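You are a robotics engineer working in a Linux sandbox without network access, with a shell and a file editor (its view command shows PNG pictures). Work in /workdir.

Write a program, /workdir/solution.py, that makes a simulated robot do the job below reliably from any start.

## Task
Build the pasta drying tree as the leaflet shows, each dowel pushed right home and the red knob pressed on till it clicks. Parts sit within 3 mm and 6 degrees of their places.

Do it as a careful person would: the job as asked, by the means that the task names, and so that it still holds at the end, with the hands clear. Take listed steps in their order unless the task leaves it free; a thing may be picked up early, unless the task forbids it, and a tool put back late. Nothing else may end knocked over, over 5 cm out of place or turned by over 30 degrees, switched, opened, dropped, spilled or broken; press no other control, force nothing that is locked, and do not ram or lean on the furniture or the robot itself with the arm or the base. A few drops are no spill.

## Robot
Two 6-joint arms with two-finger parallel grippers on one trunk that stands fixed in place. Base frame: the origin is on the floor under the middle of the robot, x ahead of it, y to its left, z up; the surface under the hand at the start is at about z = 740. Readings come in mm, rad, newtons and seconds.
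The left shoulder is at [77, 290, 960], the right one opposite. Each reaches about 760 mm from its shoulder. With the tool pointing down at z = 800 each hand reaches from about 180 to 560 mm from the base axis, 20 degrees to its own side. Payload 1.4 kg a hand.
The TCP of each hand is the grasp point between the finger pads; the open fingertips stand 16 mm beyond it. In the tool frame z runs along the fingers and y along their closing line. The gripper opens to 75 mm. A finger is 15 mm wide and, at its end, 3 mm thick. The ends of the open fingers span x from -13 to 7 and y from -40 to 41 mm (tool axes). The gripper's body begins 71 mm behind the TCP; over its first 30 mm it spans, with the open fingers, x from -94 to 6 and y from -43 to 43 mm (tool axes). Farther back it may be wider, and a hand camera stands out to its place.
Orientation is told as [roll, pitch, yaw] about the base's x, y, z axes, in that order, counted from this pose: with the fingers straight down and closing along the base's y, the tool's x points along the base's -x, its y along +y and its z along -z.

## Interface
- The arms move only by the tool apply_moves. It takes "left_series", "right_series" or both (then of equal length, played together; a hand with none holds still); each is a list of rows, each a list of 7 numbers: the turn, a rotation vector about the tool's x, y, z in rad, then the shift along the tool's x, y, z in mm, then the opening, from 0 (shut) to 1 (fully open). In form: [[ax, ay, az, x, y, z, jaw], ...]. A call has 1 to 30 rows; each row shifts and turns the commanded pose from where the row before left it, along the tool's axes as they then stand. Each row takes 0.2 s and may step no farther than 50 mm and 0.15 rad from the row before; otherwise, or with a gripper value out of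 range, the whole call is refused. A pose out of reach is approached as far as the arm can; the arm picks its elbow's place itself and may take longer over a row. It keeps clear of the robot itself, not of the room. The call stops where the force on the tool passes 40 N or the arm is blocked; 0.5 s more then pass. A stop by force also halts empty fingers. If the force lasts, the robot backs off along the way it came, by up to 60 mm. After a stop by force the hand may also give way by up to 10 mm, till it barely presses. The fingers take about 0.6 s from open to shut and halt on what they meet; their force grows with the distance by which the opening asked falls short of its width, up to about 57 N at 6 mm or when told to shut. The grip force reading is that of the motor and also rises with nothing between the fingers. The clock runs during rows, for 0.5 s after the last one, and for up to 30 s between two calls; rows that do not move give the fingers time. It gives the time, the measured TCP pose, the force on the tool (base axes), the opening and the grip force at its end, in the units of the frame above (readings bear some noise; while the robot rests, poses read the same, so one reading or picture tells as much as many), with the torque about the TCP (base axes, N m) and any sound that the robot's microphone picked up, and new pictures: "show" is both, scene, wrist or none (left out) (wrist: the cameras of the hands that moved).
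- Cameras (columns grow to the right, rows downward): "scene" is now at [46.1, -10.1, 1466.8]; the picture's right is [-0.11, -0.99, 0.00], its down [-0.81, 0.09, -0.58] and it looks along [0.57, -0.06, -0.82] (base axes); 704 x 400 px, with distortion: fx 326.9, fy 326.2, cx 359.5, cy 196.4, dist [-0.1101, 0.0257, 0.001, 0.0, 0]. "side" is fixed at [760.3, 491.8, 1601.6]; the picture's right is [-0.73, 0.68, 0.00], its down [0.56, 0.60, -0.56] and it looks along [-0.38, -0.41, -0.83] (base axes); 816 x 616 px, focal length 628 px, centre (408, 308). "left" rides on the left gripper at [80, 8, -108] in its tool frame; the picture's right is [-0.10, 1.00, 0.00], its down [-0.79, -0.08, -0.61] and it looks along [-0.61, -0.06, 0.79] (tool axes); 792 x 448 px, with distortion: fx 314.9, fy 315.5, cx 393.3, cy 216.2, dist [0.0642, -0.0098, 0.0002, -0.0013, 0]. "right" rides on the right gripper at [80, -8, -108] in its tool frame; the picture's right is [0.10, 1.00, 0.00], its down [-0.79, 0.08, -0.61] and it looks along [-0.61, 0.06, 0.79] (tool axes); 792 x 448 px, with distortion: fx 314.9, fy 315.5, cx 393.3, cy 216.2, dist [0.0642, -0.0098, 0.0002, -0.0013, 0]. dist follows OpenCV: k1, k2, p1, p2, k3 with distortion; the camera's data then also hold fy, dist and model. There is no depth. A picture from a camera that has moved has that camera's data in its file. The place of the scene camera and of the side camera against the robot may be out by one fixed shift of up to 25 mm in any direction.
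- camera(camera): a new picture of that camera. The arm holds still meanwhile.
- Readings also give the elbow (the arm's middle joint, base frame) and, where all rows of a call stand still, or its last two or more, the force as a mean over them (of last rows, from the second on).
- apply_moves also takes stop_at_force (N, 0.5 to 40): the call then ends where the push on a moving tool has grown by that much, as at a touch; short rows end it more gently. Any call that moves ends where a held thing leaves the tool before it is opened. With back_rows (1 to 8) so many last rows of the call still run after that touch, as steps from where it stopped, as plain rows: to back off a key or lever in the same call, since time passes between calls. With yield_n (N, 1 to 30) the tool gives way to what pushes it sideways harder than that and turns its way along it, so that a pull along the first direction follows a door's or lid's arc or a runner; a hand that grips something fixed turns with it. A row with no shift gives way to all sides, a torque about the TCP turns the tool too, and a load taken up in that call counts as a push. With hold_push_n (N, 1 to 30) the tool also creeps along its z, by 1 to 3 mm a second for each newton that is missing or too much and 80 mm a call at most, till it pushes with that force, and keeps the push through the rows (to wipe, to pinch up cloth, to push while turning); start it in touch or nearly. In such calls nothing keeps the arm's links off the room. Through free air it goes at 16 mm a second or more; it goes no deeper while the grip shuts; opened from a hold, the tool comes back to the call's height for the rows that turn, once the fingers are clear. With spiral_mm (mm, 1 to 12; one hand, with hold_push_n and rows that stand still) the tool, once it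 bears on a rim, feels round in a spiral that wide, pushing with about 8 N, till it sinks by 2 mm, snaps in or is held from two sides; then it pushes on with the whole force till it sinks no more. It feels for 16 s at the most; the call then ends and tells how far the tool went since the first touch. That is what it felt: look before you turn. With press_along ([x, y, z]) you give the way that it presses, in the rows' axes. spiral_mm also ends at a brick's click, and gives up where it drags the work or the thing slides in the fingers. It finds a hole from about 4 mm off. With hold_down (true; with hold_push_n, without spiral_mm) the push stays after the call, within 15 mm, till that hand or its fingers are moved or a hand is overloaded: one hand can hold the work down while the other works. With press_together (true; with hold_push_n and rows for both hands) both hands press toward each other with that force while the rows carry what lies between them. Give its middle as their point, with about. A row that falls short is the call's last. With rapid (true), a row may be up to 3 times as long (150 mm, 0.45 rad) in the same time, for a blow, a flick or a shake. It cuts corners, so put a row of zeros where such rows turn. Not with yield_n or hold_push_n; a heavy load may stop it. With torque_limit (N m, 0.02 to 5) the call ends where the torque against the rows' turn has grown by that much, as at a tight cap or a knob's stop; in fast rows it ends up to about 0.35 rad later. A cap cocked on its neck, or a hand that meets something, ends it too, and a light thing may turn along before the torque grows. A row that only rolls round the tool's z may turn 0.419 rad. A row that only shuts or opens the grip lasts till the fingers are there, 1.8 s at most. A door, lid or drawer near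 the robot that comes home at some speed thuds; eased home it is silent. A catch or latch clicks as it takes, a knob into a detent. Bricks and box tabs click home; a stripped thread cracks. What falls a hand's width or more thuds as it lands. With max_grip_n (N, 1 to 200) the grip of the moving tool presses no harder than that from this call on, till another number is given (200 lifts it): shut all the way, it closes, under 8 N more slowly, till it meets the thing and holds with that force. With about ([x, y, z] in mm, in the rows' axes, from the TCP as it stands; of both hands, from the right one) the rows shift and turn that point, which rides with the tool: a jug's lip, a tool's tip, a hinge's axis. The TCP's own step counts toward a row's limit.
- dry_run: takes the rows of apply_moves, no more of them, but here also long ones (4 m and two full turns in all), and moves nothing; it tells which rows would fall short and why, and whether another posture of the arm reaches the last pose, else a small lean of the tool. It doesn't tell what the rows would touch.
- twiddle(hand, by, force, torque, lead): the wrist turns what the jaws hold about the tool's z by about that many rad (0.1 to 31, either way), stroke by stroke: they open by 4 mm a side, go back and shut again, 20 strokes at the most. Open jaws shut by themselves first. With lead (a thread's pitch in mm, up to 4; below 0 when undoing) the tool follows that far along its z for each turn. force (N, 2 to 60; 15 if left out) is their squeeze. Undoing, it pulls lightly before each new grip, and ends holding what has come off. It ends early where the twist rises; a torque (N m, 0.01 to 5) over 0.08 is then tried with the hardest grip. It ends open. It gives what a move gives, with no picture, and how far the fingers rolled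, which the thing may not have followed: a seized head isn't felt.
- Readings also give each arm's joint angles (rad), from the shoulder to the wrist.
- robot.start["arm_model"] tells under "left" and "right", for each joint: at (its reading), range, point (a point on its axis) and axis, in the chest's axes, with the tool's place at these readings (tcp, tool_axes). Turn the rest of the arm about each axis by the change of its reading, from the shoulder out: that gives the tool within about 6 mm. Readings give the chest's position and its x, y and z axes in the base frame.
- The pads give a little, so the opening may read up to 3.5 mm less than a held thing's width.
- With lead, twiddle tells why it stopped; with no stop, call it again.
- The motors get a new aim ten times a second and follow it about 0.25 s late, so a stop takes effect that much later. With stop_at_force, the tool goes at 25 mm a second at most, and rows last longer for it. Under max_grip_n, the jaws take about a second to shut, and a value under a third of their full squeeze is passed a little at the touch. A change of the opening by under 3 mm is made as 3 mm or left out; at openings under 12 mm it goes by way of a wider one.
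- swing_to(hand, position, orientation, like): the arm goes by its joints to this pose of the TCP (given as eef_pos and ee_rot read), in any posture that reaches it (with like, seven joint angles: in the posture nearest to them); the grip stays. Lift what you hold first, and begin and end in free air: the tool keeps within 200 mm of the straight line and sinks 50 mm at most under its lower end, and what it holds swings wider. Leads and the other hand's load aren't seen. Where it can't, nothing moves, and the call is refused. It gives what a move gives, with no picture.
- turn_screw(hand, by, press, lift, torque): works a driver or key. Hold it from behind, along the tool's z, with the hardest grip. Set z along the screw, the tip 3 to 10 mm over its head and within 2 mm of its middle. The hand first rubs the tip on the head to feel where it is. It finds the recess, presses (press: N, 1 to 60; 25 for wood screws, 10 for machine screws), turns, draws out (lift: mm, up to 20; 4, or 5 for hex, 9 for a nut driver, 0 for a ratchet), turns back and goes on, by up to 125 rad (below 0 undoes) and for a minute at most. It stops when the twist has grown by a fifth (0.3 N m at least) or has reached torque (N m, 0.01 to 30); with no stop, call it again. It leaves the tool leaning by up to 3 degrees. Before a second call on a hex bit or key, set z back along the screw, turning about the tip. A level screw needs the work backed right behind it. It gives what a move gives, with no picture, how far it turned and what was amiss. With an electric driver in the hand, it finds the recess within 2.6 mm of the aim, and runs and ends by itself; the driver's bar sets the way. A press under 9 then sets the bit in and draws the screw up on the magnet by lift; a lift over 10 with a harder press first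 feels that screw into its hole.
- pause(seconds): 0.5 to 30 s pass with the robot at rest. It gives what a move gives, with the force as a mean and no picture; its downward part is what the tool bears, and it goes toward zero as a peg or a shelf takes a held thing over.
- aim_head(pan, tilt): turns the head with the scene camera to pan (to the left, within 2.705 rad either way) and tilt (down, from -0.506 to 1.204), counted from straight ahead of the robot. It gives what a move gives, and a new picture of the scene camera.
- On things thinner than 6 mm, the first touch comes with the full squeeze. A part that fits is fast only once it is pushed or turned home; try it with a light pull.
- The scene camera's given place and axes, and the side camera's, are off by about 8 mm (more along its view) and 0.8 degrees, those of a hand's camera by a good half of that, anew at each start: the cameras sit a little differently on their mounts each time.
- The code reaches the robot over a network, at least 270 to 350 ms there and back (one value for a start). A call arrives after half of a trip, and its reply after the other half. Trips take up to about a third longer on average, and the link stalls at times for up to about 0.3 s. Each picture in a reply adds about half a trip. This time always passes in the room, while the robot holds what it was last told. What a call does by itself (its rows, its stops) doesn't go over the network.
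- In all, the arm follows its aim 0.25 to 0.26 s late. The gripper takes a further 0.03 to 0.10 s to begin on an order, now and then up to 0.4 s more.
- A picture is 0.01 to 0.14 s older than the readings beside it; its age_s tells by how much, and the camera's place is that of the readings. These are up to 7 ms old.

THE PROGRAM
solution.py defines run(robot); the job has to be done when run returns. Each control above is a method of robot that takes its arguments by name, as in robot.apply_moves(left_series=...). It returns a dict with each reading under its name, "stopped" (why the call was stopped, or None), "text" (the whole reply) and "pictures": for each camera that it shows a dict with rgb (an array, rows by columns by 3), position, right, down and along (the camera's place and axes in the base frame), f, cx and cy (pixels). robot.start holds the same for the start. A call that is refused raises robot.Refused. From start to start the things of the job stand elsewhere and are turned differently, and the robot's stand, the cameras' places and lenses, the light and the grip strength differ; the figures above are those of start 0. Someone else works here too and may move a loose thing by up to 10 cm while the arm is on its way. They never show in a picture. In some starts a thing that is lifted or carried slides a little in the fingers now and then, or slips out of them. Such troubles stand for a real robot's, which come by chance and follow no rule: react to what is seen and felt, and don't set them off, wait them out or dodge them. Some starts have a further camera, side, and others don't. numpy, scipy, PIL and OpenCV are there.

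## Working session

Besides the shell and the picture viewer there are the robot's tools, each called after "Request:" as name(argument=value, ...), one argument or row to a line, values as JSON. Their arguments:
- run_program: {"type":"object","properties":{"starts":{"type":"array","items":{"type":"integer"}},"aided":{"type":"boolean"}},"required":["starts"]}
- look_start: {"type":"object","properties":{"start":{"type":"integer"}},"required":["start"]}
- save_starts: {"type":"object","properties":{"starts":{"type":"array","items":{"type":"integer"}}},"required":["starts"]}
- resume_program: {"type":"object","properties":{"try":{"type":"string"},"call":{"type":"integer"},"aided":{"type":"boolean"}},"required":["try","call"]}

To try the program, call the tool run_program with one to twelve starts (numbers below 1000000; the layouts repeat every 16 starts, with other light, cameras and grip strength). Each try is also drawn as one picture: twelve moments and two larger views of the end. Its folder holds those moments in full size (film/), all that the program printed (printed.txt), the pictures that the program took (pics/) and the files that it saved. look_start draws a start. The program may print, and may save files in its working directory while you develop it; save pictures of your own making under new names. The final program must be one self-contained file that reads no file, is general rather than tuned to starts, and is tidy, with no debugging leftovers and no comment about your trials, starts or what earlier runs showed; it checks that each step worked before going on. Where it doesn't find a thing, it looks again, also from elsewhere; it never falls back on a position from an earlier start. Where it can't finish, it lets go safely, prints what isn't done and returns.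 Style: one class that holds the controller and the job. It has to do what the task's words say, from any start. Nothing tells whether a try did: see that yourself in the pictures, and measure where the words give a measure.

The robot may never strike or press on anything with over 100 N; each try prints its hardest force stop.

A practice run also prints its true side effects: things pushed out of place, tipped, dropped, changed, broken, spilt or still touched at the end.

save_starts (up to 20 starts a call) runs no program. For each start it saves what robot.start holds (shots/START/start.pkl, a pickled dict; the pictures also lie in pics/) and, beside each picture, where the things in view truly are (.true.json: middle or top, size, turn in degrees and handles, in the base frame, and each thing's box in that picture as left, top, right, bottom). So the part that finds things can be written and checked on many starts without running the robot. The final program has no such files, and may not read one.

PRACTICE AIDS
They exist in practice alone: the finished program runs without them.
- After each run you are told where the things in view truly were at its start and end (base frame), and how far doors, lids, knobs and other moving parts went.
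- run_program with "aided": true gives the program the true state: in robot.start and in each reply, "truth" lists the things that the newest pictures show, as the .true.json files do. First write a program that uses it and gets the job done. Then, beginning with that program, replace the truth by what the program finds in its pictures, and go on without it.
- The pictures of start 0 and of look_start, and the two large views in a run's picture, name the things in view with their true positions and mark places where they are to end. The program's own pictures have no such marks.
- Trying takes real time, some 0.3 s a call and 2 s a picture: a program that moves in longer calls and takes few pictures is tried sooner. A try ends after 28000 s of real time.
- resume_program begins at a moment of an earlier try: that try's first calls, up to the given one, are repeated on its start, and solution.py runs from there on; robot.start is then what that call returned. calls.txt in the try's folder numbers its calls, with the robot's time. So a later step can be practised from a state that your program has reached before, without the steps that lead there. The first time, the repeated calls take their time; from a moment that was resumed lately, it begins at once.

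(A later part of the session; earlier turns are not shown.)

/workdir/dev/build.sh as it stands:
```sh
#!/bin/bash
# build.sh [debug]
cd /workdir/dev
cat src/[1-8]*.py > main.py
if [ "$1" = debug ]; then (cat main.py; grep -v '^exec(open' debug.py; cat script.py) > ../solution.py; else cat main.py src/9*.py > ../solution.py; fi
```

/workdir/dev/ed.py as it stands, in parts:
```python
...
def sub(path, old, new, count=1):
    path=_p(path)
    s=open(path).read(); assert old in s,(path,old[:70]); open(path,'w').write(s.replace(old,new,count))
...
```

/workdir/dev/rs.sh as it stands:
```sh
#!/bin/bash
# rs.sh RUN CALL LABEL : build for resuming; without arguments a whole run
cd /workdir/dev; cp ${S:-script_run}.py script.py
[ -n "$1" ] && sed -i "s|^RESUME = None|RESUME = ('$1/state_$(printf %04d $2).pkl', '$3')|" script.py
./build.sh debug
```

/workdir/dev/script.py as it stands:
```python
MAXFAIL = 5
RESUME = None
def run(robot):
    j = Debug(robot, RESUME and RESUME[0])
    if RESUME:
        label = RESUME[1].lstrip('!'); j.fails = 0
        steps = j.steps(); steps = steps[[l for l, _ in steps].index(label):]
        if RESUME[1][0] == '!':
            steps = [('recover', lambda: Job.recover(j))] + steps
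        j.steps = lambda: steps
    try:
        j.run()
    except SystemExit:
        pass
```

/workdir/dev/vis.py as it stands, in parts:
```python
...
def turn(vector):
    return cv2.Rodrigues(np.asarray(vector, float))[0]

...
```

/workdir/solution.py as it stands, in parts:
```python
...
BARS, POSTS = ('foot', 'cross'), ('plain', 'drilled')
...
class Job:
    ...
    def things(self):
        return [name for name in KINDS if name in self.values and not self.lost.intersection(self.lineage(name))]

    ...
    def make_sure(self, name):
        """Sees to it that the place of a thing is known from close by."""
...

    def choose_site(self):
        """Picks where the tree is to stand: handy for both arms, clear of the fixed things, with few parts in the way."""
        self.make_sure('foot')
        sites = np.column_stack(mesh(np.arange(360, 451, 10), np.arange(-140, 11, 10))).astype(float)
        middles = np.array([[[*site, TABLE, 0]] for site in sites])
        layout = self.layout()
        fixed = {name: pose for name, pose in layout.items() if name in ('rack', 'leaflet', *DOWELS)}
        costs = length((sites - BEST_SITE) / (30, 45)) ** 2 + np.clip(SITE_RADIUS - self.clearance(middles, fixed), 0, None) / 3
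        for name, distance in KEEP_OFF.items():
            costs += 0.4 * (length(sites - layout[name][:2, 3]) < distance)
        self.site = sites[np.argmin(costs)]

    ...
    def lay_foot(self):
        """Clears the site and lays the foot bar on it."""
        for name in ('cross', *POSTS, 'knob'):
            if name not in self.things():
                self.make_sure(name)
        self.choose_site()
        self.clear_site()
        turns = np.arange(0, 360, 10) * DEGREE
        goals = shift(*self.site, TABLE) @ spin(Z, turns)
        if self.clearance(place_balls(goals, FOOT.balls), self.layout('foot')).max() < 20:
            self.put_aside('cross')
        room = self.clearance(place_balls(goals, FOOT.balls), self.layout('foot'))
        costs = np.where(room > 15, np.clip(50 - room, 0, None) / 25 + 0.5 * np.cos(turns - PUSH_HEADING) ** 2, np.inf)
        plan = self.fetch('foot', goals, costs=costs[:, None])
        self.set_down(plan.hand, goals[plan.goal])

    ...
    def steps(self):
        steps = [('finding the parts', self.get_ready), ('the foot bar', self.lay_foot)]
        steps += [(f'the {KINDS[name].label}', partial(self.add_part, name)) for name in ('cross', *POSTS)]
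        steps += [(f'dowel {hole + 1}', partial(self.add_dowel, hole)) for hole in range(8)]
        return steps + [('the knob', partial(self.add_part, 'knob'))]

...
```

```bash
cd /workdir/dev && export OMP_NUM_THREADS=1 && python3 - <<'E'
from ed import *
sub('85','''        for name in ('cross', *POSTS, 'knob'):
            if name not in self.things():
                self.make_sure(name)
        self.choose_site()
''','''        self.choose_site()
''')
sub('85','''    def choose_site(self):
        """Picks where the tree is to stand: handy for both arms, clear of the fixed things, with few parts in the way."""
        self.make_sure('foot')
''','''    def check_parts(self):
        """Makes sure from close by which part is which, before anything is moved. Each gets another look in its turn."""
        for name in POSTS + BARS:
            self.make_sure(name)
        self.unchecked.update(('cross', *POSTS))

    def choose_site(self):
        """Picks where the tree is to stand: handy for both arms, clear of the fixed things, with few parts in the way."""
        for name in ('cross', *POSTS, 'knob', 'foot'):
            if name == 'foot' or name not in self.things():
                self.make_sure(name)
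''')
sub('85',"""('finding the parts', self.get_ready), (""","""('finding the parts', self.get_ready), ('telling the parts apart', self.check_parts), (""")
E
./build.sh; cp solution_v8.py ../solution.py; cat droptest.py fk.sh; cat src/60_motion.py
```

```text
"""droptest.py RUNGLOB : redoes the head's search for dropped parts on every saved survey picture"""
from replay import *
import os
TRUE = {'pegged foot bar': 'foot', 'cross bar': 'cross', 'plain post': 'plain', 'drilled post': 'drilled', 'top knob': 'knob'}
class T(Re):
    def search(s,view,tone,thing,way,fallen=False):
        p,sc=super().search(view,tone,thing,way,fallen)
        if VERB: print('     cand',carry(p[0],thing.middle).round(),p[0][:3,2].round(1),round(sc[0],2))
        return p,sc
VERB='-v' in sys.argv
def cases(pattern):
  done=set()
  for f in sorted(glob.glob(f'/workdir/runs/{pattern}/see_*_1.pkl')):
    d=pickle.load(open(f,'rb')); st=d['state']
    lost=[n for n in ('cross','plain','drilled') if (n in st.get('dropped',()) or n in st['seats']) and n in st['lost'] and n not in st['placed']]
    if d['views'][0]['camera']!='scene' or not lost or not d['truth'] or 'foot' in st['lost']: continue
    t=[t for t in d['truth'] if TRUE.get(t['name'])==lost[0]]
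    if not t or t[0]['centre'][2]<700: continue
    run=f.split('/')[-2]; key=(run,lost[0],str((np.array(t[0]['centre'])/8).round()))
    if key in done: continue
    done.add(key); yield run,int(f[-10:-6]),lost[0],t[0]
if __name__=='__main__':
  if not os.path.exists('/tmp/cases.pkl'): pickle.dump([c for p in ('040_*','041_*','042_*') for c in cases(p)],open('/tmp/cases.pkl','wb'))
  import fnmatch
  for run,call,n,t in pickle.load(open('/tmp/cases.pkl','rb')):
    if not any(fnmatch.fnmatch(f'{run}:{call}',a) for a in sys.argv[1:]): continue
    j,views,names,truth=get(run,call); j.__class__=T; j.refuted=[]; j.left_at={n:np.array(t['centre'])+(100,100,100)}
    v=views[0]; t0=time.time(); j.doubt(j.see([v]),j.loose()); j.pick_out(v)
    mine=carry(j.pose(n),KINDS[n].middle) if n not in j.lost else None
    tilt=np.degrees(np.arccos(np.clip(j.pose(n)[2,2],-1,1)))
    ok=mine is not None and length(mine-t['centre'])<40 and abs(tilt-t['tilt'])<22
    print('OK ' if ok else 'BAD',f'{run}:{call}',n,None if mine is None else mine.round(),f'{tilt:.0f}',t['centre'],t['tilt'],f'sup {j.sup.get(n,-1):.2f} {time.time()-t0:.0f}s',flush=True)
#!/bin/bash
export OMP_NUM_THREADS=1 OPENBLAS_NUM_THREADS=1
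echo "$@" | tr ' ' '\n' | xargs -P2 -n1 timeout 280 python3 fake.py | grep -v '^Not done' | sort -n
    # ------------------------------------------------------------------------------------------ room to move

    def posture(self, hand, poses):
        """The joint readings at which the hand truly has these poses."""
        return joints_at(hand, poses @ inverse(self.values[f'{hand} hand'])) - self.values[f'{hand} arm']

    def layout(self, *but):
        """The poses of all things but the named ones and what rides on them."""
        return {name: self.pose(name) for name in self.things() if not set(but).intersection(self.lineage(name))}

    def cargo(self, name):
        """The balls that fill a thing and all that rides on it, in the frame of that thing or hand."""
        back = inverse(self.pose(name))
        return np.vstack([np.zeros((0, 4))] + [place_balls(back @ self.pose(other), KINDS[other].balls)
                                               for other in self.riders(name)])

    def body(self, hand, joints, gap, cargo):
        """The balls that fill an arm in these postures: those of the fingers and their load, and all the others."""
        arm = arm_at(hand, joints + self.values[f'{hand} arm'])
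        tool = arm.tool @ self.values[f'{hand} hand']
        return (place_balls(tool, np.vstack([finger_balls(gap), cargo])),
                np.concatenate([place_balls(tool, HAND_BALLS), link_balls(arm)], -2))

    def balls(self, hand):
        """The room that an arm claims from the other one."""
        ends, rest = self.body(hand, self.joints[hand], self.gap[hand], self.cargo(f'{hand} hand'))
        return np.vstack([ends, rest + (0, 0, 0, ARM_GUARD)])

    def room(self, hand, joints, gap, layout, cargo=np.zeros((0, 4)), touch=(), other=None):
        """How far an arm keeps from everything in each posture. The fingers may touch the things named in touch."""
        ends, rest = self.body(hand, joints, gap, cargo)
        whole = np.concatenate([ends, rest], -2)
        gaps = [(whole[..., 2] - whole[..., 3]).min(-1) - TABLE, gap_to_box(whole, *ROBOT_PLATE), gap_to_box(whole, *ROBOT_MAST)]
        gaps.append(gap_to_box(whole[..., :-sum(map(len, LINK_BALLS)), :], frame(SHOULDER[hand]), ARM_FOOT))
        for name, pose in layout.items():
            gaps += gaps_to_things(rest if name in touch else whole, {name: pose})
        if other is not None:
            gaps.append(gap_to_balls(whole, other))
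        return np.where(leeway(joints) < 0, -50, np.min(gaps, 0))

    def route(self, hand, goal, margin=22.0):
        """Postures that lead from the present one to goal, clear of everything; none if no way is found."""
        start = np.clip(self.joints[hand], JOINT_LOW + 1e-3, JOINT_HIGH - 1e-3)
        setting = dict(gap=max(self.gap[hand], self.jaw[hand]), layout=self.layout(f'{hand} hand'),
                       cargo=self.cargo(f'{hand} hand'), other=self.balls(OTHER[hand]))
        ends = np.array([start, goal])
        end_room = self.room(hand, ends, **setting)

        def travel(a, b):
            return length((a - b) * JOINT_LEVER)

        def clear(a, b):
            way = np.linspace(a, b, int(travel(a, b) / 12) + 2)
            needed = np.minimum(margin, (end_room - 1 + 0.08 * travel(way[:, None], ends)).min(1))
            return np.all(self.room(hand, way, **setting) >= needed)

        if clear(start, goal):
            return [goal]
        random = np.random.default_rng(int(margin))
        scatter = random.normal(0, 0.35, (1200, 6)) * random.uniform(0.3, 1.5, (1200, 1))
        vias = start + random.uniform(-0.1, 1.1, (1200, 1)) * (goal - start) + scatter
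        over_table = np.all(np.abs(arm_at(hand, vias).tool[:, :3, 3] - (400, 0, 950)) < (300, 560, 300), 1)
        vias = vias[over_table & (self.room(hand, vias, **setting) > margin + 5)]
        vias = vias[np.argsort(travel(vias, start) + travel(vias, goal))]
        vias = np.vstack([vias[:130], vias[130::4]])
        out, back = [], []
        for via in vias:
            leaves, arrives = clear(start, via), clear(via, goal)
            if leaves and arrives:
                return [via, goal]
            out += [via] * bool(leaves)
            back += [via] * bool(arrives)
        pairs = sorted(((a, b) for a in out for b in back), key=lambda p: travel(start, p[0]) + travel(*p) + travel(p[1], goal))
        for a, b in pairs[:200]:
            if clear(a, b):
                return [a, b, goal]
        return self.route(hand, goal, margin / 2) if margin > 10 else []

    # ------------------------------------------------------------------------------------------ moving

    def send(self, ways):
        """Leads the hands' aims through these postures, a row each, and lets them come to rest."""
        count = max(map(len, ways.values())) + 1
        ways = {hand: np.vstack([self.aim[hand], way, np.repeat(way[-1:], count - len(way), 0)]) for hand, way in ways.items()}
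        for first in range(0, count, 30):
            parts, series = {hand: way[first:first + 31] for hand, way in ways.items()}, {}
            for hand, part in parts.items():
                tools = arm_at(hand, part).tool
                steps = [twist_of(step).tolist() for step in inverse(tools[:-1]) @ tools[1:]]
                series[f'{hand}_series'] = [[*step[3:], *step[:3], self.jaw[hand] / FULL_GAP] for step in steps]
            reply = self.robot.apply_moves(**series)
            self.read(reply)
            self.snapped |= bool(re.search('heard:.*(snap|click)', reply['text']))
            short = re.search(r'out of reach.*?row (\d+)', reply['text'])
            for hand, part in parts.items():
                row = int(short[1]) if short else len(part) + 1
                self.aim[hand] = self.joints[hand] if reply['stopped'] else part[min(row, len(part)) - 1:row + 1].mean(0)
            if reply['stopped'] or short:
                raise RuntimeError(reply['stopped'] or 'the robot cut a move short')

    def paced(self, hand, way, stride):
        """Picks rows from a dense way: easing in and out, and stride mm long at the most."""
        way = np.vstack([self.aim[hand], way])
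        tools = arm_at(hand, way).tool
        steps = inverse(tools[:-1]) @ tools[1:]
        turns = Rotation.from_matrix(steps[:, :3, :3]).magnitude()
        along = np.r_[0, np.cumsum(np.maximum(length(steps[:, :3, 3]), 300 * turns) + 1e-6)]
        shares = np.linspace(0, 1, int(1.5 * along[-1] / stride) + 2)[1:]
        return np.column_stack([np.interp(along[-1] * shares ** 2 * (3 - 2 * shares), along, column) for column in way.T])

    def aims(self, hand, way):
        """The aims under which the soft, rubbing joints follow a way of postures."""
        lead = np.clip((way - np.vstack([self.joints[hand], way[:-1]])) * len(way) / 1e-3, -1, 1)
        return way + self.trim[hand] + JOINT_FRICTION * lead

    def travel(self, hand, goal):
        """Goes to a posture, round whatever is in the way."""
        corners = [self.joints[hand], *self.route(hand, goal)]
        if len(corners) < 2:
            raise RuntimeError(f'the {hand} arm finds no free way')
        for start, end in zip(corners, corners[1:]):
            self.send({hand: self.paced(hand, self.aims(hand, np.linspace(start, end, 30)[1:]), 38)})

    def slide(self, hand, pose, stride=15.0):
        """Goes straight to a pose."""
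        way = self.posture(hand, glide(self.pose(f'{hand} hand'), pose, np.linspace(0, 1, 13)[1:]))
        if leeway(way).min() < -0.04:
            raise RuntimeError(f'the {hand} arm does not reach')
        self.send({hand: self.paced(hand, self.aims(hand, way), stride)})

    def nudge(self, hand, pose, tolerance=0.7):
        """Goes straight to a pose in free air, and trims the aim until the readings agree."""
        goal = self.posture(hand, pose)
        self.slide(hand, pose)
        for _ in range(3):
            miss = twist_of(inverse(arm_at(hand, goal).tool) @ arm_at(hand, self.joints[hand]).tool)
            if length(miss * (1, 1, 1, 120, 120, 120)) < tolerance:
                break
            self.trim[hand] = self.trim[hand] + 0.7 * np.clip(goal - self.joints[hand], -0.03, 0.03)
            self.send({hand: self.aims(hand, goal[None])})

    def advance(self, hand, way):
        """Shifts a hand's aim along a vector at an even pace, so that what the joints bear stays the same."""
        shares = np.linspace(0, 1, int(length(way) / 3) + 2)
        postures = self.posture(hand, frame(np.outer(shares, way)) @ self.pose(f'{hand} hand'))
        self.send({hand: self.aim[hand] + postures[1:] - postures[0]})

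    def lead(self, hand, joints, point, force):
        """By how much the joints' aims must lead these postures for the hand to push with this force at this point."""
        arm = arm_at(hand, joints + self.values[f'{hand} arm'])
        return np.cross(arm.axes, point - arm.points) @ force / JOINT_STIFFNESS

    def lean(self, postures, point, forces):
        """Makes hands push from these postures with these forces; they get there in step, and bend a little."""
        leads = {hand: self.lead(hand, joints, point, forces[hand]) for hand, joints in postures.items()}
        share = LONGEST_LEAD / max([LONGEST_LEAD] + [np.abs(lead).max() for lead in leads.values()])
        aims = {hand: joints + self.trim[hand] + share * leads[hand] for hand, joints in postures.items()}
        ways = {hand: length((aim - self.aim[hand]) * JOINT_LEVER) for hand, aim in aims.items()}
        for hand, way in ways.items():
            self.loosen(f'{hand} hand', spread(0.03 * way, 0.01 * way))
        if max(ways.values(), default=0) > 1:
            self.send({hand: np.linspace(self.aim[hand], aim, 3 + int(max(ways.values()) / 8))[1:] for hand, aim in aims.items()})

    def relax(self):
        """Lets the hands stop pushing where they are."""
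        busy = [hand for hand in HANDS if hand in self.taken or np.abs(self.aim[hand] - self.joints[hand]).max() > 0.03]
        self.lean({hand: self.joints[hand] for hand in busy}, np.zeros(3), dict.fromkeys(busy, np.zeros(3)))

    def set_jaws(self, hand, gap):
        self.jaw[hand] = gap
        self.send({hand: self.aim[hand][None]})

    def park(self, hand):
        """Takes a hand out of the way, unless it holds something."""
        goal = joints_at(hand, PARK[hand])
        if hand not in self.taken and length(goal - self.joints[hand]) > 0.1:
            self.travel(hand, goal)

    def withdraw(self, hand):
        """Draws an empty hand out of a tight place: back along its fingers, or else upward."""
        now = self.pose(f'{hand} hand')
        poses = np.array([now, now @ shift(z=-STAND_OFF), shift(z=STAND_OFF) @ now])
        room = self.room(hand, self.posture(hand, poses), self.gap[hand], self.layout(), other=self.balls(OTHER[hand]))
        if room[0] < 20 and room[1:].max() > room[0]:
            self.slide(hand, poses[1 if room[1] > room[0] else 2])

    def watch(self, hand, point, distance, pitch, through=(), drop=0.0):
        """Brings a hand's camera to where it has a free view of a point, and leaves the other arm room to sink by drop."""
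        bearing = heading(point - SHOULDER[hand])
        yaws, pitches, ranges = mesh(np.arange(-75, 76, 15) * DEGREE, np.arange(0, 76, 12.5) * DEGREE,
                                     distance * np.array([1, 1.2, 1.5, 1.9]))
        sight = self.values[hand][:3, 3] + np.outer(ranges, (-np.sin(0.35), 0, np.cos(0.35)))
        poses = frame(point) @ hand_down(pitches, bearing + yaws) @ frame(-sight)
        joints = self.posture(hand, poses)
        other = np.vstack([self.balls(OTHER[hand]) + (0, 0, -share * drop, 10) for share in (0, 1)])
        room = self.room(hand, joints, self.gap[hand], self.layout(f'{hand} hand'), other=other)
        costs = strain(joints) + 2 * (pitches - pitch) ** 2 + 2 * (ranges / distance - 1) + np.clip(35 - room, 0, None) / 15
        for k in [k for k in np.argsort(costs) if room[k] > 15][:60]:
            eye = poses[k] @ self.values[hand]
            before = carry(inverse(eye), point) * (1 - 32 / ranges[k])
            if any(hidden(carry(inverse(pose), before[None]), inverse(pose)[:3, 3], solids, 8)[0]
                   for name, (solids, pose, _) in self.blockers(hand, eye).items() if name not in (f'{hand} hand', *through)):
                continue
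            if self.route(hand, joints[k]):
                self.travel(hand, joints[k])
                return True
        return False

    def scout(self, hands, spots, weights, through=()):
        """Brings the camera of one of the hands to where it sees these spots best. Gives that hand, or None."""
        lowest, highest = (220, -520, 965, -0.4, -np.pi), (480, 520, 1060, 0.6, np.pi)
        x, y, z, pitches, yaws = np.random.default_rng(0).uniform(lowest, highest, (5000, 5)).T
        poses, choices = shift(x, y, z) @ hand_down(pitches, yaws), []
        for hand in hands:
            joints, view = self.posture(hand, poses), view_of(hand, self.robot.start['pictures'][hand])
            room = self.room(hand, joints, self.gap[hand], self.layout(), other=self.balls(OTHER[hand]))
            around = {name: blocker for name, blocker in self.blockers(hand, frame()).items() if name not in through}
            own = around.pop(f'{hand} hand')
            for k in np.flatnonzero((room > 35) & (leeway(joints) > 0.08)):
                back = inverse(poses[k] @ self.values[hand])
                points = carry(back, spots)
                shown = visible(view, points, [own] + [(solids, back @ pose, 5.0) for solids, pose, _ in around.values()])
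                choices.append((np.sum(weights * shown * in_picture(view, points, 40) / length(points)), hand, joints[k]))
        for gain, hand, joints in sorted(choices, key=lambda choice: -choice[0])[:10]:
            if gain > 0 and self.route(hand, joints):
                self.travel(hand, joints)
                return hand
        return None
```

```bash
cd /workdir/dev && export OMP_NUM_THREADS=1 && md5sum ../solution.py solution_v8.py && sed -n 1,25p src/85_job.py && rm -f /tmp/cases.pkl && python3 droptest.py none && (timeout 500 python3 droptest.py '040*' '042_start1*' > /tmp/d0.txt 2>&1 & timeout 500 python3 droptest.py '041*' '042_start[02-9]*' > /tmp/d1.txt 2>&1; wait); cat /tmp/d0.txt /tmp/d1.txt
```

```text
d13744f92b876e759ae76fd0163f958c  ../solution.py
d13744f92b876e759ae76fd0163f958c  solution_v8.py
    # ------------------------------------------------------------------------------------------ the steps

    def check_parts(self):
        """Makes sure from close by which part is which, before anything is moved. Each gets another look in its turn."""
        for name in POSTS + BARS:
            self.make_sure(name)
        self.unchecked.update(('cross', *POSTS))

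    def choose_site(self):
        """Picks where the tree is to stand: handy for both arms, clear of the fixed things, with few parts in the way."""
        for name in ('cross', *POSTS, 'knob', 'foot'):
            if name == 'foot' or name not in self.things():
                self.make_sure(name)
        sites = np.column_stack(mesh(np.arange(360, 451, 10), np.arange(-140, 11, 10))).astype(float)
        middles = np.array([[[*site, TABLE, 0]] for site in sites])
        layout = self.layout()
        fixed = {name: pose for name, pose in layout.items() if name in ('rack', 'leaflet', *DOWELS)}
        costs = length((sites - BEST_SITE) / (30, 45)) ** 2 + np.clip(SITE_RADIUS - self.clearance(middles, fixed), 0, None) / 3
        for name, distance in KEEP_OFF.items():
            costs += 0.4 * (length(sites - layout[name][:2, 3]) < distance)
        self.site = sites[np.argmin(costs)]

    def clear_site(self, *but):
        """Moves the loose parts that are in the tree's way or would be out of reach once it stands, and fallen dowels."""
        for name in [name for name in self.loose() if name not in BARS + but]:
OK  040_start0:144 plain [ 499. -307.  791.] 0 [505.0, -300.0, 800.0] 0 sup 0.93 4s
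OK  040_start0:215 drilled [ 435. -251.  823.] 0 [440.0, -246.0, 829.0] 0 sup 0.61 3s
OK  040_start1:96 plain [ 302. -223.  760.] 90 [291.0, -222.0, 760.0] 90 sup 0.88 3s
OK  040_start1:204 drilled [ 354. -452.  823.] 0 [354.0, -451.0, 829.0] 0 sup 0.84 3s
OK  040_start10:124 plain [338. 125. 760.] 90 [334.0, 118.0, 760.0] 90 sup 0.99 3s
OK  040_start10:197 drilled [ 508. -188.  760.] 90 [515.0, -194.0, 760.0] 90 sup 0.80 3s
OK  040_start11:35 drilled [558. -89. 823.] 0 [567.0, -90.0, 829.0] 0 sup 0.89 3s
OK  040_start11:86 plain [ 406. -244.  759.] 94 [408.0, -253.0, 760.0] 90 sup 1.00 3s
OK  040_start111:46 plain [ 419. -198.  760.] 90 [417.0, -209.0, 760.0] 90 sup 0.67 3s
BAD 040_start111:242 drilled [ 258. -134.  763.] 92 [224.0, -135.0, 819.0] 43 sup 0.66 3s
OK  040_start12:32 drilled [ 346. -150.  822.] 0 [340.0, -152.0, 829.0] 0 sup 0.97 2s
OK  040_start12:174 plain [213. -75. 764.] 91 [212.0, -68.0, 760.0] 90 sup 0.96 3s
OK  040_start13:32 drilled [ 484. -193.  760.] 90 [484.0, -201.0, 760.0] 90 sup 0.98 2s
OK  040_start13:174 plain [ 282. -204.  760.] 90 [269.0, -208.0, 760.0] 90 sup 0.95 2s
OK  040_start13:204 plain [ 315. -342.  760.] 90 [303.0, -356.0, 760.0] 90 sup 0.92 3s
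OK  040_start2:121 plain [330.  17. 791.] 0 [332.0, 18.0, 800.0] 0 sup 0.91 3s
OK  040_start2:184 drilled [ 385. -117.  853.] 0 [385.0, -117.0, 859.0] 0 sup 0.70 2s
OK  040_start5:31 drilled [ 466. -274.  823.] 0 [469.0, -275.0, 829.0] 0 sup 0.89 2s
OK  040_start5:53 plain [ 376. -340.  791.] 0 [378.0, -339.0, 800.0] 0 sup 0.95 2s
OK  040_start6:122 plain [ 495. -133.  772.] 91 [483.0, -118.0, 790.0] 90 sup 0.97 3s
OK  040_start6:216 drilled [ 456. -341.  823.] 0 [461.0, -343.0, 829.0] 0 sup 0.89 3s
OK  040_start7:32 plain [343. -22. 760.] 90 [344.0, -24.0, 760.0] 90 sup 0.93 3s
OK  040_start8:129 plain [266. -51. 758.] 89 [281.0, -43.0, 760.0] 90 sup 0.93 3s
BAD 040_start8:144 plain None 90 [287.0, -137.0, 760.0] 90 sup -1.00 2s
BAD 042_start1:62 cross [385. -32. 790.] 45 [378.0, -29.0, 793.0] 68 sup 0.80 6s
OK  042_start10:87 cross [369. -40. 787.] 26 [370.0, -42.0, 788.0] 23 sup 1.00 5s
OK  042_start10:163 plain [481. 190. 760.] 90 [496.0, 190.0, 760.0] 90 sup 0.77 3s
OK  042_start10:265 drilled [379. -92. 850.] 0 [380.0, -93.0, 858.0] 0 sup 0.93 2s
OK  042_start11:130 cross [427. -63. 785.] 38 [435.0, -64.0, 786.0] 38 sup 1.00 6s
OK  042_start13:120 cross [343. -61. 782.] 23 [343.0, -65.0, 780.0] 10 sup 0.90 5s
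BAD 042_start13:194 plain [ 540. -156.  791.] 0 [569.0, -174.0, 760.0] 90 sup 0.90 2s
OK  042_start13:224 plain [631. -66. 760.] 90 [637.0, -82.0, 760.0] 90 sup 0.83 4s
OK  042_start13:238 plain [ 624. -146.  760.] 90 [630.0, -151.0, 760.0] 90 sup 0.81 4s
OK  042_start13:254 plain [555. -87. 760.] 90 [553.0, -86.0, 760.0] 90 sup 1.00 3s
OK  041_start0:110 cross [503. -45. 756.] 1 [506.0, -42.0, 755.0] 0 sup 0.99 8s
OK  041_start1:109 cross [ 471. -222.  755.] 0 [468.0, -222.0, 755.0] 0 sup 0.83 6s
OK  041_start1:179 plain [400. -87. 817.] 2 [394.0, -84.0, 830.0] 0 sup 0.85 3s
OK  041_start1:192 plain [ 395. -146.  791.] 91 [392.0, -155.0, 790.0] 90 sup 0.96 3s
OK  041_start10:60 cross [ 449. -104.  755.] 0 [452.0, -111.0, 755.0] 0 sup 0.75 5s
OK  041_start11:159 cross [ 311. -171.  768.] 6 [318.0, -170.0, 772.0] 7 sup 0.98 7s
OK  041_start12:136 cross [ 568. -122.  755.] 0 [562.0, -124.0, 755.0] 0 sup 1.00 5s
BAD 041_start13:200 cross [318.  22. 753.] 32 [303.0, 15.0, 773.0] 8 sup 1.00 5s
OK  041_start4:166 cross [269.  32. 755.] 0 [278.0, 42.0, 755.0] 0 sup 0.49 7s
OK  041_start7:134 cross [ 515. -233.  755.] 0 [511.0, -224.0, 755.0] 0 sup 1.00 5s
OK  041_start8:76 cross [ 518. -128.  755.] 0 [527.0, -121.0, 755.0] 0 sup 0.49 5s
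OK  041_start8:151 cross [ 515. -130.  755.] 0 [523.0, -122.0, 755.0] 0 sup 0.48 5s
OK  042_start0:70 cross [398. -93. 794.] 90 [398.0, -90.0, 795.0] 90 sup 1.00 7s
OK  042_start2:83 cross [371. -62. 783.] 24 [369.0, -60.0, 788.0] 24 sup 0.99 5s
OK  042_start2:165 plain [ 270. -168.  760.] 90 [266.0, -176.0, 760.0] 90 sup 0.72 3s
OK  042_start2:211 plain [ 386. -320.  791.] 0 [384.0, -321.0, 800.0] 0 sup 0.94 2s
OK  042_start2:333 drilled [486.  24. 765.] 80 [484.0, 24.0, 776.0] 102 sup 0.92 3s
OK  042_start3:93 cross [411. -62. 791.] 64 [418.0, -60.0, 790.0] 63 sup 1.00 8s
OK  042_start4:303 cross [ 344. -127.  757.] 1 [356.0, -110.0, 755.0] 0 sup 0.96 5s
OK  042_start4:420 plain [ 301. -108.  760.] 90 [302.0, -89.0, 760.0] 90 sup 0.83 3s
BAD 042_start5:178 cross [405. -66. 778.] 99 [388.0, -58.0, 791.0] 13 sup 0.80 5s
OK  042_start5:254 plain [ 269. -166.  760.] 90 [261.0, -163.0, 760.0] 90 sup 0.90 3s
OK  042_start5:367 drilled [283. -94. 773.] 98 [278.0, -87.0, 775.0] 101 sup 0.90 3s
BAD 042_start5:386 drilled [282. -89. 739.] 96 [262.0, -84.0, 783.0] 108 sup 0.85 2s
OK  042_start5:441 drilled [275. -94. 759.] 92 [265.0, -86.0, 782.0] 107 sup 0.83 2s
OK  042_start6:87 cross [ 431. -128.  788.] 64 [436.0, -132.0, 790.0] 64 sup 0.87 6s
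OK  042_start7:90 cross [402. -46. 786.] 10 [392.0, -36.0, 793.0] 16 sup 0.96 4s
OK  042_start8:87 cross [438. -65. 774.] 23 [437.0, -55.0, 789.0] 25 sup 0.93 5s
BAD 042_start8:173 plain [450. -28. 792.] 100 [371.0, -62.0, 830.0] 0 sup 0.76 3s
OK  042_start8:274 drilled [483.  47. 764.] 90 [493.0, 65.0, 760.0] 90 sup 0.85 3s
BAD 042_start8:293 drilled None 90 [520.0, 14.0, 760.0] 90 sup -1.00 3s
```

```bash
cd /workdir/dev && export OMP_NUM_THREADS=1 && cat off.py | head -20; cat src_v9a/[1-8]*.py > main.py && (timeout 500 python3 droptest.py '040*' '042_start1*' > /tmp/e0.txt 2>&1 & timeout 500 python3 droptest.py '041*' '042_start[02-9]*' > /tmp/e1.txt 2>&1; wait); grep -h BAD /tmp/e0.txt /tmp/e1.txt; tail -3 /tmp/e0.txt; cat src/[1-8]*.py > main.py
```

```text
from main import *
import pickle
np.set_printoptions(precision=2,suppress=True,linewidth=200)
def load(path):
    j=Job.__new__(Job); j.__dict__.update(pickle.load(open('/workdir/runs/'+path,'rb'))); return j
BAD 040_start111:242 drilled [ 258. -133.  766.] 91 [224.0, -135.0, 819.0] 43 sup 0.61 3s
BAD 040_start8:144 plain None 90 [287.0, -137.0, 760.0] 90 sup -1.00 2s
BAD 042_start1:62 cross [385. -32. 791.] 45 [378.0, -29.0, 793.0] 68 sup 0.86 5s
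BAD 042_start13:194 plain [ 540. -156.  791.] 0 [569.0, -174.0, 760.0] 90 sup 0.90 3s
BAD 041_start13:200 cross [318.  22. 753.] 31 [303.0, 15.0, 773.0] 8 sup 1.00 4s
BAD 042_start5:178 cross [404. -66. 779.] 99 [388.0, -58.0, 791.0] 13 sup 0.86 5s
BAD 042_start5:386 drilled [282. -89. 740.] 96 [262.0, -84.0, 783.0] 108 sup 0.78 3s
BAD 042_start8:173 plain [438. -29. 810.] 93 [371.0, -62.0, 830.0] 0 sup 0.87 3s
BAD 042_start8:293 drilled None 90 [520.0, 14.0, 760.0] 90 sup -1.00 2s
OK  042_start13:224 plain [631. -66. 760.] 90 [637.0, -82.0, 760.0] 90 sup 0.84 2s
OK  042_start13:238 plain [ 624. -146.  760.] 90 [630.0, -151.0, 760.0] 90 sup 0.82 2s
OK  042_start13:254 plain [555. -87. 760.] 90 [553.0, -86.0, 760.0] 90 sup 1.00 2s
```

```bash
cd /workdir/dev && export OMP_NUM_THREADS=1 && cat fake.py | head -120
```

```text
"""planning-only simulation with perfect knowledge"""
import sys,time,traceback
from off import *
from lay import truth
TRUE = {'pegged foot bar': 'foot', 'cross bar': 'cross', 'plain post': 'plain', 'drilled post': 'drilled', 'top knob': 'knob','dowel rest':'rack'}
class Fake(Job):
    def __init__(s,n,seed=None):
        start=pickle.load(open(f'/workdir/shots/{n}/start.pkl','rb'))
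        super().__init__(Box(start=start)); s.n=n; s.log=[]; s.rng=np.random.default_rng(seed or 0); s.seed=seed
        k=0; T=truth(n)
        for t in T:
            name=TRUE.get(t['name']); P=shift(*t['centre'][:2],TABLE)@spin(Z,t['yaw']*DEGREE)
            if t['name']=='dowel': name=DOWELS[k]; k+=1; P=P@shift(-95,0,21)@LAID
            if name: s.put(name,None,P,spread(1,1)); s.lost.discard(name)
        x0=min(t['centre'][0] for t in T)-60; s.table=ConvexHull([(x0,-600),(x0,600),(x0+700,600),(x0+700,-600)]).equations
        R=s.pose('rack'); s.put('leaflet',None,shift(R[0,3]+215,R[1,3]-30,TABLE),spread(1,1)); s.lost.discard('leaflet')
        if seed:
            for h in HANDS: s.values[h+' arm']=s.rng.normal(0,1.5*DEGREE,6)
    def scene_view(s,start):
        v=view_of('scene',start['pictures']['scene']); s.values['neck']=v.given; return v
    def get_ready(s):
        for h in HANDS: s.park(h)
    def send(s,ways,**o):
        for h,w in ways.items():
            s.aim[h]=w[-1]; s.joints[h]=w[-1]-s.trim[h]
            s.gap[h]=s.jaw[h] if h not in s.taken or s.jaw[h]>0 else s.taken[h].plan.width-1
        return {'text':''}
    def nudge(s,h,p,t=0): s.slide(h,p)
    def confirm(s,*a): pass
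    def loosen(s,*a): pass
    def pin(s,*a): pass
    def is_home(s,*a): return True
    def ground(s,name,pose): s.uproot(name,None); s.values[name]=pose
    def survey(s): pass
    def glance(s): pass
    def follow(s,*a): return []
    def inspect(s,name): s.unchecked.discard(name)
    def watch(s,*a,**k):
        ok=super().watch(*a,**k)
        if not ok: s.log.append('NOWATCH')
        return ok
    def enter(s,hand,name,join): s.slide(hand,s.holding(hand,s.pose(join.base)@s.seats[name]@shift(z=join.depth-4)))
    def feel(s,*a): return 0
    def press(s,hand,name,join):
        s.slide(hand,s.holding(hand,s.pose(join.base)@s.seats[name])); s.joints[hand]=s.posture(hand,s.holding(hand,s.pose(join.base)@s.seats[name])); s.hang(name,join.base); return 10
    def take_hold(s,name,plan):
        g=plan.grip; 
        if name in DOWELS: d=f'p{np.degrees(np.arcsin(-g[2,2])):.0f}@{g[2,3]:.0f}'
        else: d=f'p{np.degrees(np.arccos(-g[2,2])):.0f}'
        s.log.append(f'{name.replace("dowel ","d")}:{plan.hand[0]}{d}c{plan.cost:.1f}' if not (name=='drilled' and s.parents[name]) else f'T{d}')
        super().take_hold(name,plan)
    def tow(s,name):
        P=s.pose(name); s.log.append('TOW '+name); super().tow(name); s.lost.discard(name)
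        s.values[name]=shift(-25,0,0)@P@spin(Z,0.6*(1 if max(HANDS,key=lambda h:s.pose(h+' hand')[0,3])=='left' else -1))
    def attempt(s,label,step):
        try: step(); return True
        except RuntimeError as e:
            s.log.append(f'FAIL {label}: {e}'); s.tb=traceback.format_exc(); return False
if __name__=='__main__':
    for n in map(int,sys.argv[1:]):
        t=time.time(); j=Fake(n%16,n//16); 
        try: j.run()
        except Exception: j.log.append(traceback.format_exc()[-100:].replace('\n',' '))
        print(n,j.site,f'{time.time()-t:.0f}s',' '.join(j.log),flush=True)
```

```bash
cd /workdir/dev && cat src/80_join.py; ls /workdir/runs/047_start51 /workdir/runs/047_start58 | head -30; df -h /workdir | tail -1
```

```text
    # ------------------------------------------------------------------------------------------ joining

    def miss(self, name, base, place):
        """How a part lies off a place on its base, along and about the axes of that place."""
        return twist_of(inverse(self.pose(base) @ place) @ self.pose(name))

    def is_home(self, name, base):
        """The knob is home once it has clicked, and any other part once it is seen to be."""
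        miss = self.miss(name, base, self.seats[name])
        deep = self.snapped and miss[2] < 5 if name == 'knob' else miss[2] < 2.2
        return deep and length(miss[:2]) < 2.5 and length(miss[3:5]) < 4 * DEGREE

    def line_up(self, hand, name, base, place, tolerance):
        """Steers a held part to a place on its base, by what both hands' cameras see.

        Every try has the same run-up, so that the joints' friction repeats itself and can be trimmed away.
        """
        ends = self.posture(hand, self.holding(hand, self.pose(base) @ place @ shift(z=(0, 10))))
        run_up = np.copysign(np.maximum(np.abs(ends[1] - ends[0]), 0.016), ends[1] - ends[0])
        for attempt in range(7):
            self.check_grip(hand, self.pose(base) @ self.seats[name])
            goal = self.posture(hand, self.holding(hand, self.pose(base) @ place))
            start = goal + self.trim[hand] - JOINT_FRICTION * np.sign(run_up) + run_up
            self.send({hand: np.vstack([self.paced(hand, start[None], 15), start - np.outer((0, 0.5, 1), run_up)])})
            self.trim[hand] = self.trim[hand] + np.clip(goal - self.joints[hand], -0.03, 0.03) / (attempt + 1.2)
            self.loosen(name, spread(0.2, 0.1))
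            self.confirm([name, base], *HANDS)
            miss = self.miss(name, base, place)
            if length(miss * (1, 1, 0.15, 20, 20, 20)) < tolerance * (1 + attempt / 10):
                return
        if length(miss[:2]) > 3:
            raise RuntimeError(f'the {KINDS[name].label} cannot be lined up')

    def feel(self, name, base):
        """Looks at a part that is being pushed, when it and its base may have given way. Gives how far it is from home."""
        if self.parents['foot'] is None:
            self.jog('foot', 0.5, 0.3)
        self.rattle()
        for hand in self.taken:
            self.loosen(f'{hand} hand', spread(1.5, 0.7))
            self.loosen(self.taken[hand].name, spread(0.5, 0.5))
        self.confirm([name, base], *HANDS)
        return self.miss(name, base, self.seats[name])[2]

    def pusher(self, hand, name, join):
        """Gives a function that pushes a held part in, as from some height. A hand that holds the base pushes back."""
        rest = self.pose(join.base)
        home, holds = rest @ self.seats[name], {each: self.holding(each, frame()) for each in self.taken}

        def push(force, height, bias=0.0):
            postures = {each: self.posture(each, rest @ hold) for each, hold in holds.items()}
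            postures[hand] = self.posture(hand, home @ shift(z=height) @ holds[hand]) + bias
            self.lean(postures, home[:3, 3], {each: (-force if each == hand else force) * home[:3, 2] for each in holds})

        return push

    def enter(self, hand, name, join):
        """Gets the end of a held part into its joint, with a light push under which the chamfers guide it.

        If it stops on the rim all the same, it backs off and aims a little aside.
        """
        seat = self.seats[name]
        for aside in ((0, 0), (0, 0), (0.8, 0), (-0.8, 0), (0, 0.8), (0, -0.8)):
            self.line_up(hand, name, join.base, shift(z=join.high) @ seat @ shift(*aside, join.depth + 6), join.play)
            push, axis = self.pusher(hand, name, join), (self.pose(join.base) @ seat)[:3, 2]
            self.advance(hand, (join.depth - 4 - self.miss(name, join.base, seat)[2]) * axis)
            push(LIGHT_PUSH, join.depth - 4)
            if self.feel(name, join.base) < join.depth - 3.5:
                return
            push(0.0, join.depth + 12)
        raise RuntimeError(f'the {KINDS[name].label} does not go in')

    def lodge(self, name, join, left):
        """Takes a part to sit in its joint, so far from home. The shallower it sits, the more it may droop."""
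        droop = 1.5 + max(left, 0) / 6
        self.put(name, join.base, self.seats[name] @ shift(z=max(left - 1, 0)), spread((0.4, 0.4, 3), (droop, droop, 2)))

    def press(self, hand, name, join):
        """Pushes a part home with a growing force, keeping it in line."""
        seat, push, hold = self.seats[name], self.pusher(hand, name, join), self.holding(hand, frame())
        left, force, bias = self.miss(name, join.base, seat)[2], 0.4 * join.firm, np.zeros(6)
        try:
            while force <= STRONGEST_PUSH and not (self.snapped if name == 'knob' else left <= 1.0 + (force > join.firm + 5)):
                push(force, max(left - 14, -3), bias)
                before, left = left, self.feel(name, join.base)
                in_line = self.posture(hand, self.pose(join.base) @ seat @ shift(z=left) @ hold)
                bias += 0.6 * np.clip(in_line - self.joints[hand], -0.05, 0.05)
                force += 0.0 if before - left > 5 else 3.0
        finally:
            self.lodge(name, join, left)
        push(min(STRONGEST_PUSH, max(join.firm, force + 3)), -2, bias)

    def regrip(self, name, join, costs, hands):
        """Takes hold again of a part that is on its seat but not home."""
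        twins = inverse(self.seats[name]) @ join.seats
        alike = np.abs(twins[:, None] - KINDS[name].twins).max((2, 3)).min(1, keepdims=True) < 1e-6
        plan = self.plan(name, self.pose(name) @ twins, np.where(alike, costs, np.inf), np.zeros(3), hands)
        if plan is None:
            raise RuntimeError(f'there is no grip on the {KINDS[name].label}')
        plan.twin, self.seats[name] = twins[plan.goal], join.seats[plan.goal]
        self.take_hold(name, plan)
        self.hang(name, f'{plan.hand} hand')
        return plan.hand

    def bring(self, name, join, costs, hands):
        """Fetches a part and holds it before its joint."""
        seats, away = self.pose(join.base) @ join.seats, shift(z=join.depth + 35)
        plan = self.fetch(name, seats, costs=costs, away=away[2, 3] * seats[0, :3, 2], hands=hands)
        self.seats[name], self.snapped = join.seats[plan.goal], False
        self.travel(plan.hand, self.posture(plan.hand, self.holding(plan.hand, self.pose(join.base) @ self.seats[name] @ away)))
        return plan.hand

    def mount(self, name, join, costs=0.0, hands=HANDS):
        """Puts a part on its base, pushes it home, and looks whether it is. A weak grip only serves to get it in."""
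        base = join.base
        for _ in range(3):
            fresh = not self.on_seat(name)
            hand = (self.bring if fresh else self.regrip)(name, join, costs, hands)
            self.taken[hand].join, weak = join, fresh and self.taken[hand].plan.weak
            if OTHER[hand] not in self.taken:
                mouth = carry(self.pose(base) @ self.seats[name], join.depth * Z)
                self.watch(OTHER[hand], mouth, 190, 0.7, [name, base], join.depth + 45)
            self.check_load(hand, *HANDS)
            if self.miss(name, base, self.seats[name])[2] > join.depth:
                self.enter(hand, name, join)
            if weak:
                self.lodge(name, join, self.miss(name, base, self.seats[name])[2])
            else:
                self.press(hand, name, join)
            self.relax()
            self.let_go(hand)
            self.feel(name, base)
            if not weak and self.is_home(name, base):
                self.placed[name] = join
                return
        raise RuntimeError(f'the {KINDS[name].label} is not home')

    # ------------------------------------------------------------------------------------------ the dowels

    def turn_tree(self, hole):
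        """Turns the tree on its site, stroke by stroke, till a hole faces the pushing hand, and holds the post behind it."""
        for _ in range(10):
            now = self.pose('drilled')
            turn = wrapped(PUSH_HEADING - heading((now @ MOUTHS[hole])[:3, 2]))
            back = self.site - now[:2, 3]
            faces = abs(turn) < 9 * DEGREE and length(back) < 30
            stroke = 0.0 if faces or length(back) > 50 else np.clip(1.05 * turn, -52 * DEGREE, 52 * DEGREE)
            goal = shift(*unit(back) * min(length(back), 8 if length(back) < 25 else 45)) @ now @ spin(Z, stroke)
            if HOLDER not in self.taken:
                grips = steadying_grips([hole] if faces else range(8))
                plan = self.plan('drilled', goal[None], away=np.zeros(3), hands=[HOLDER], grips=grips)
                if plan is None:
                    raise RuntimeError('there is no grip on the tree')
                self.take_hold('drilled', plan)
                self.uproot('drilled', f'{HOLDER} hand')
                self.rattle()
                self.check_load(HOLDER, HOLDER)
                if faces:
                    return
            self.slide(HOLDER, self.holding(HOLDER, goal))
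            self.relax()
            self.release_tree()
        raise RuntimeError('the tree does not turn')

    def release_tree(self):
        self.rattle()
        now = self.pose('foot')
        self.ground('foot', shift(*now[:2, 3], TABLE) @ spin(Z, heading(now[:3, 0])))
        self.let_go(HOLDER)
        self.confirm(['drilled'], HOLDER)

    def pushing_costs(self, seats, grips):
        """For each seat and grip: how far the pusher's joints give, and how much the two arms' aims would clash."""
        joints = self.posture(PUSHER, seats[:, None] @ grips.poses)
        costs, reached = np.full(joints.shape[:-1], np.inf), leeway(joints) > 0
        joints, point, force = joints[reached], seats[0, :3, 3], STRONGEST_PUSH * seats[0, :3, 2]
        leads = {PUSHER: self.lead(PUSHER, joints, point, -force), HOLDER: self.lead(HOLDER, self.joints[HOLDER], point, force)}
        gaps = [gap_to_balls(hand_balls(arm_at(PUSHER, joints + share * leads[PUSHER]).tool, grips.opening * (share == 0)),
                             hand_balls(arm_at(HOLDER, self.joints[HOLDER] + share * leads[HOLDER]).tool, self.gap[HOLDER]))
                for share in np.linspace(0, 1, 9)]
        clash = np.clip(-5 - np.min(gaps, 0), 0, None) + np.clip(25 - gaps[0], 0, None)
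        beyond = np.clip(-0.1 - leeway(joints + leads[PUSHER]), 0, None)
        costs[reached] = 6 * np.abs(leads[PUSHER]).max(-1) + clash / 6 + 10 * beyond
        return costs

    def choose_dowel(self, seats, costs):
        """A loose dowel that the pushing hand can take: one that has fallen, or else the nearest."""
        spare = sorted((name for name in self.loose() if name in DOWELS),
                       key=lambda name: (name not in self.dropped, length(carry(self.pose(name), DOWEL.middle) - SHOULDER[PUSHER])))
        if not spare:
            raise RuntimeError('no dowel is to be seen')
        return next((name for name in spare if self.plan(name, seats, costs, np.zeros(3), [PUSHER])), spare[0])

    def add_dowel(self, hole):
        if HOLDER not in self.taken:
            self.make_sure('foot')
            self.clear_site()
        self.turn_tree(hole)
        join = DOWEL_JOINS[hole]
        seats = self.pose('drilled') @ join.seats
        costs = self.pushing_costs(seats, GRIPS[DOWELS[0]])
        self.mount(next(filter(self.on_seat, DOWELS), None) or self.choose_dowel(seats, costs), join, costs, [PUSHER])

/workdir/runs/047_start51:

/workdir/runs/047_start58:
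/dev/vda        252G  5.3G   76G   7% /
```

```bash
cd /workdir/dev && rm -rf src_v9b && cp -r src src_v9b && ./rs.sh && python3 -m py_compile ../solution.py
```

```text
(no output)
```

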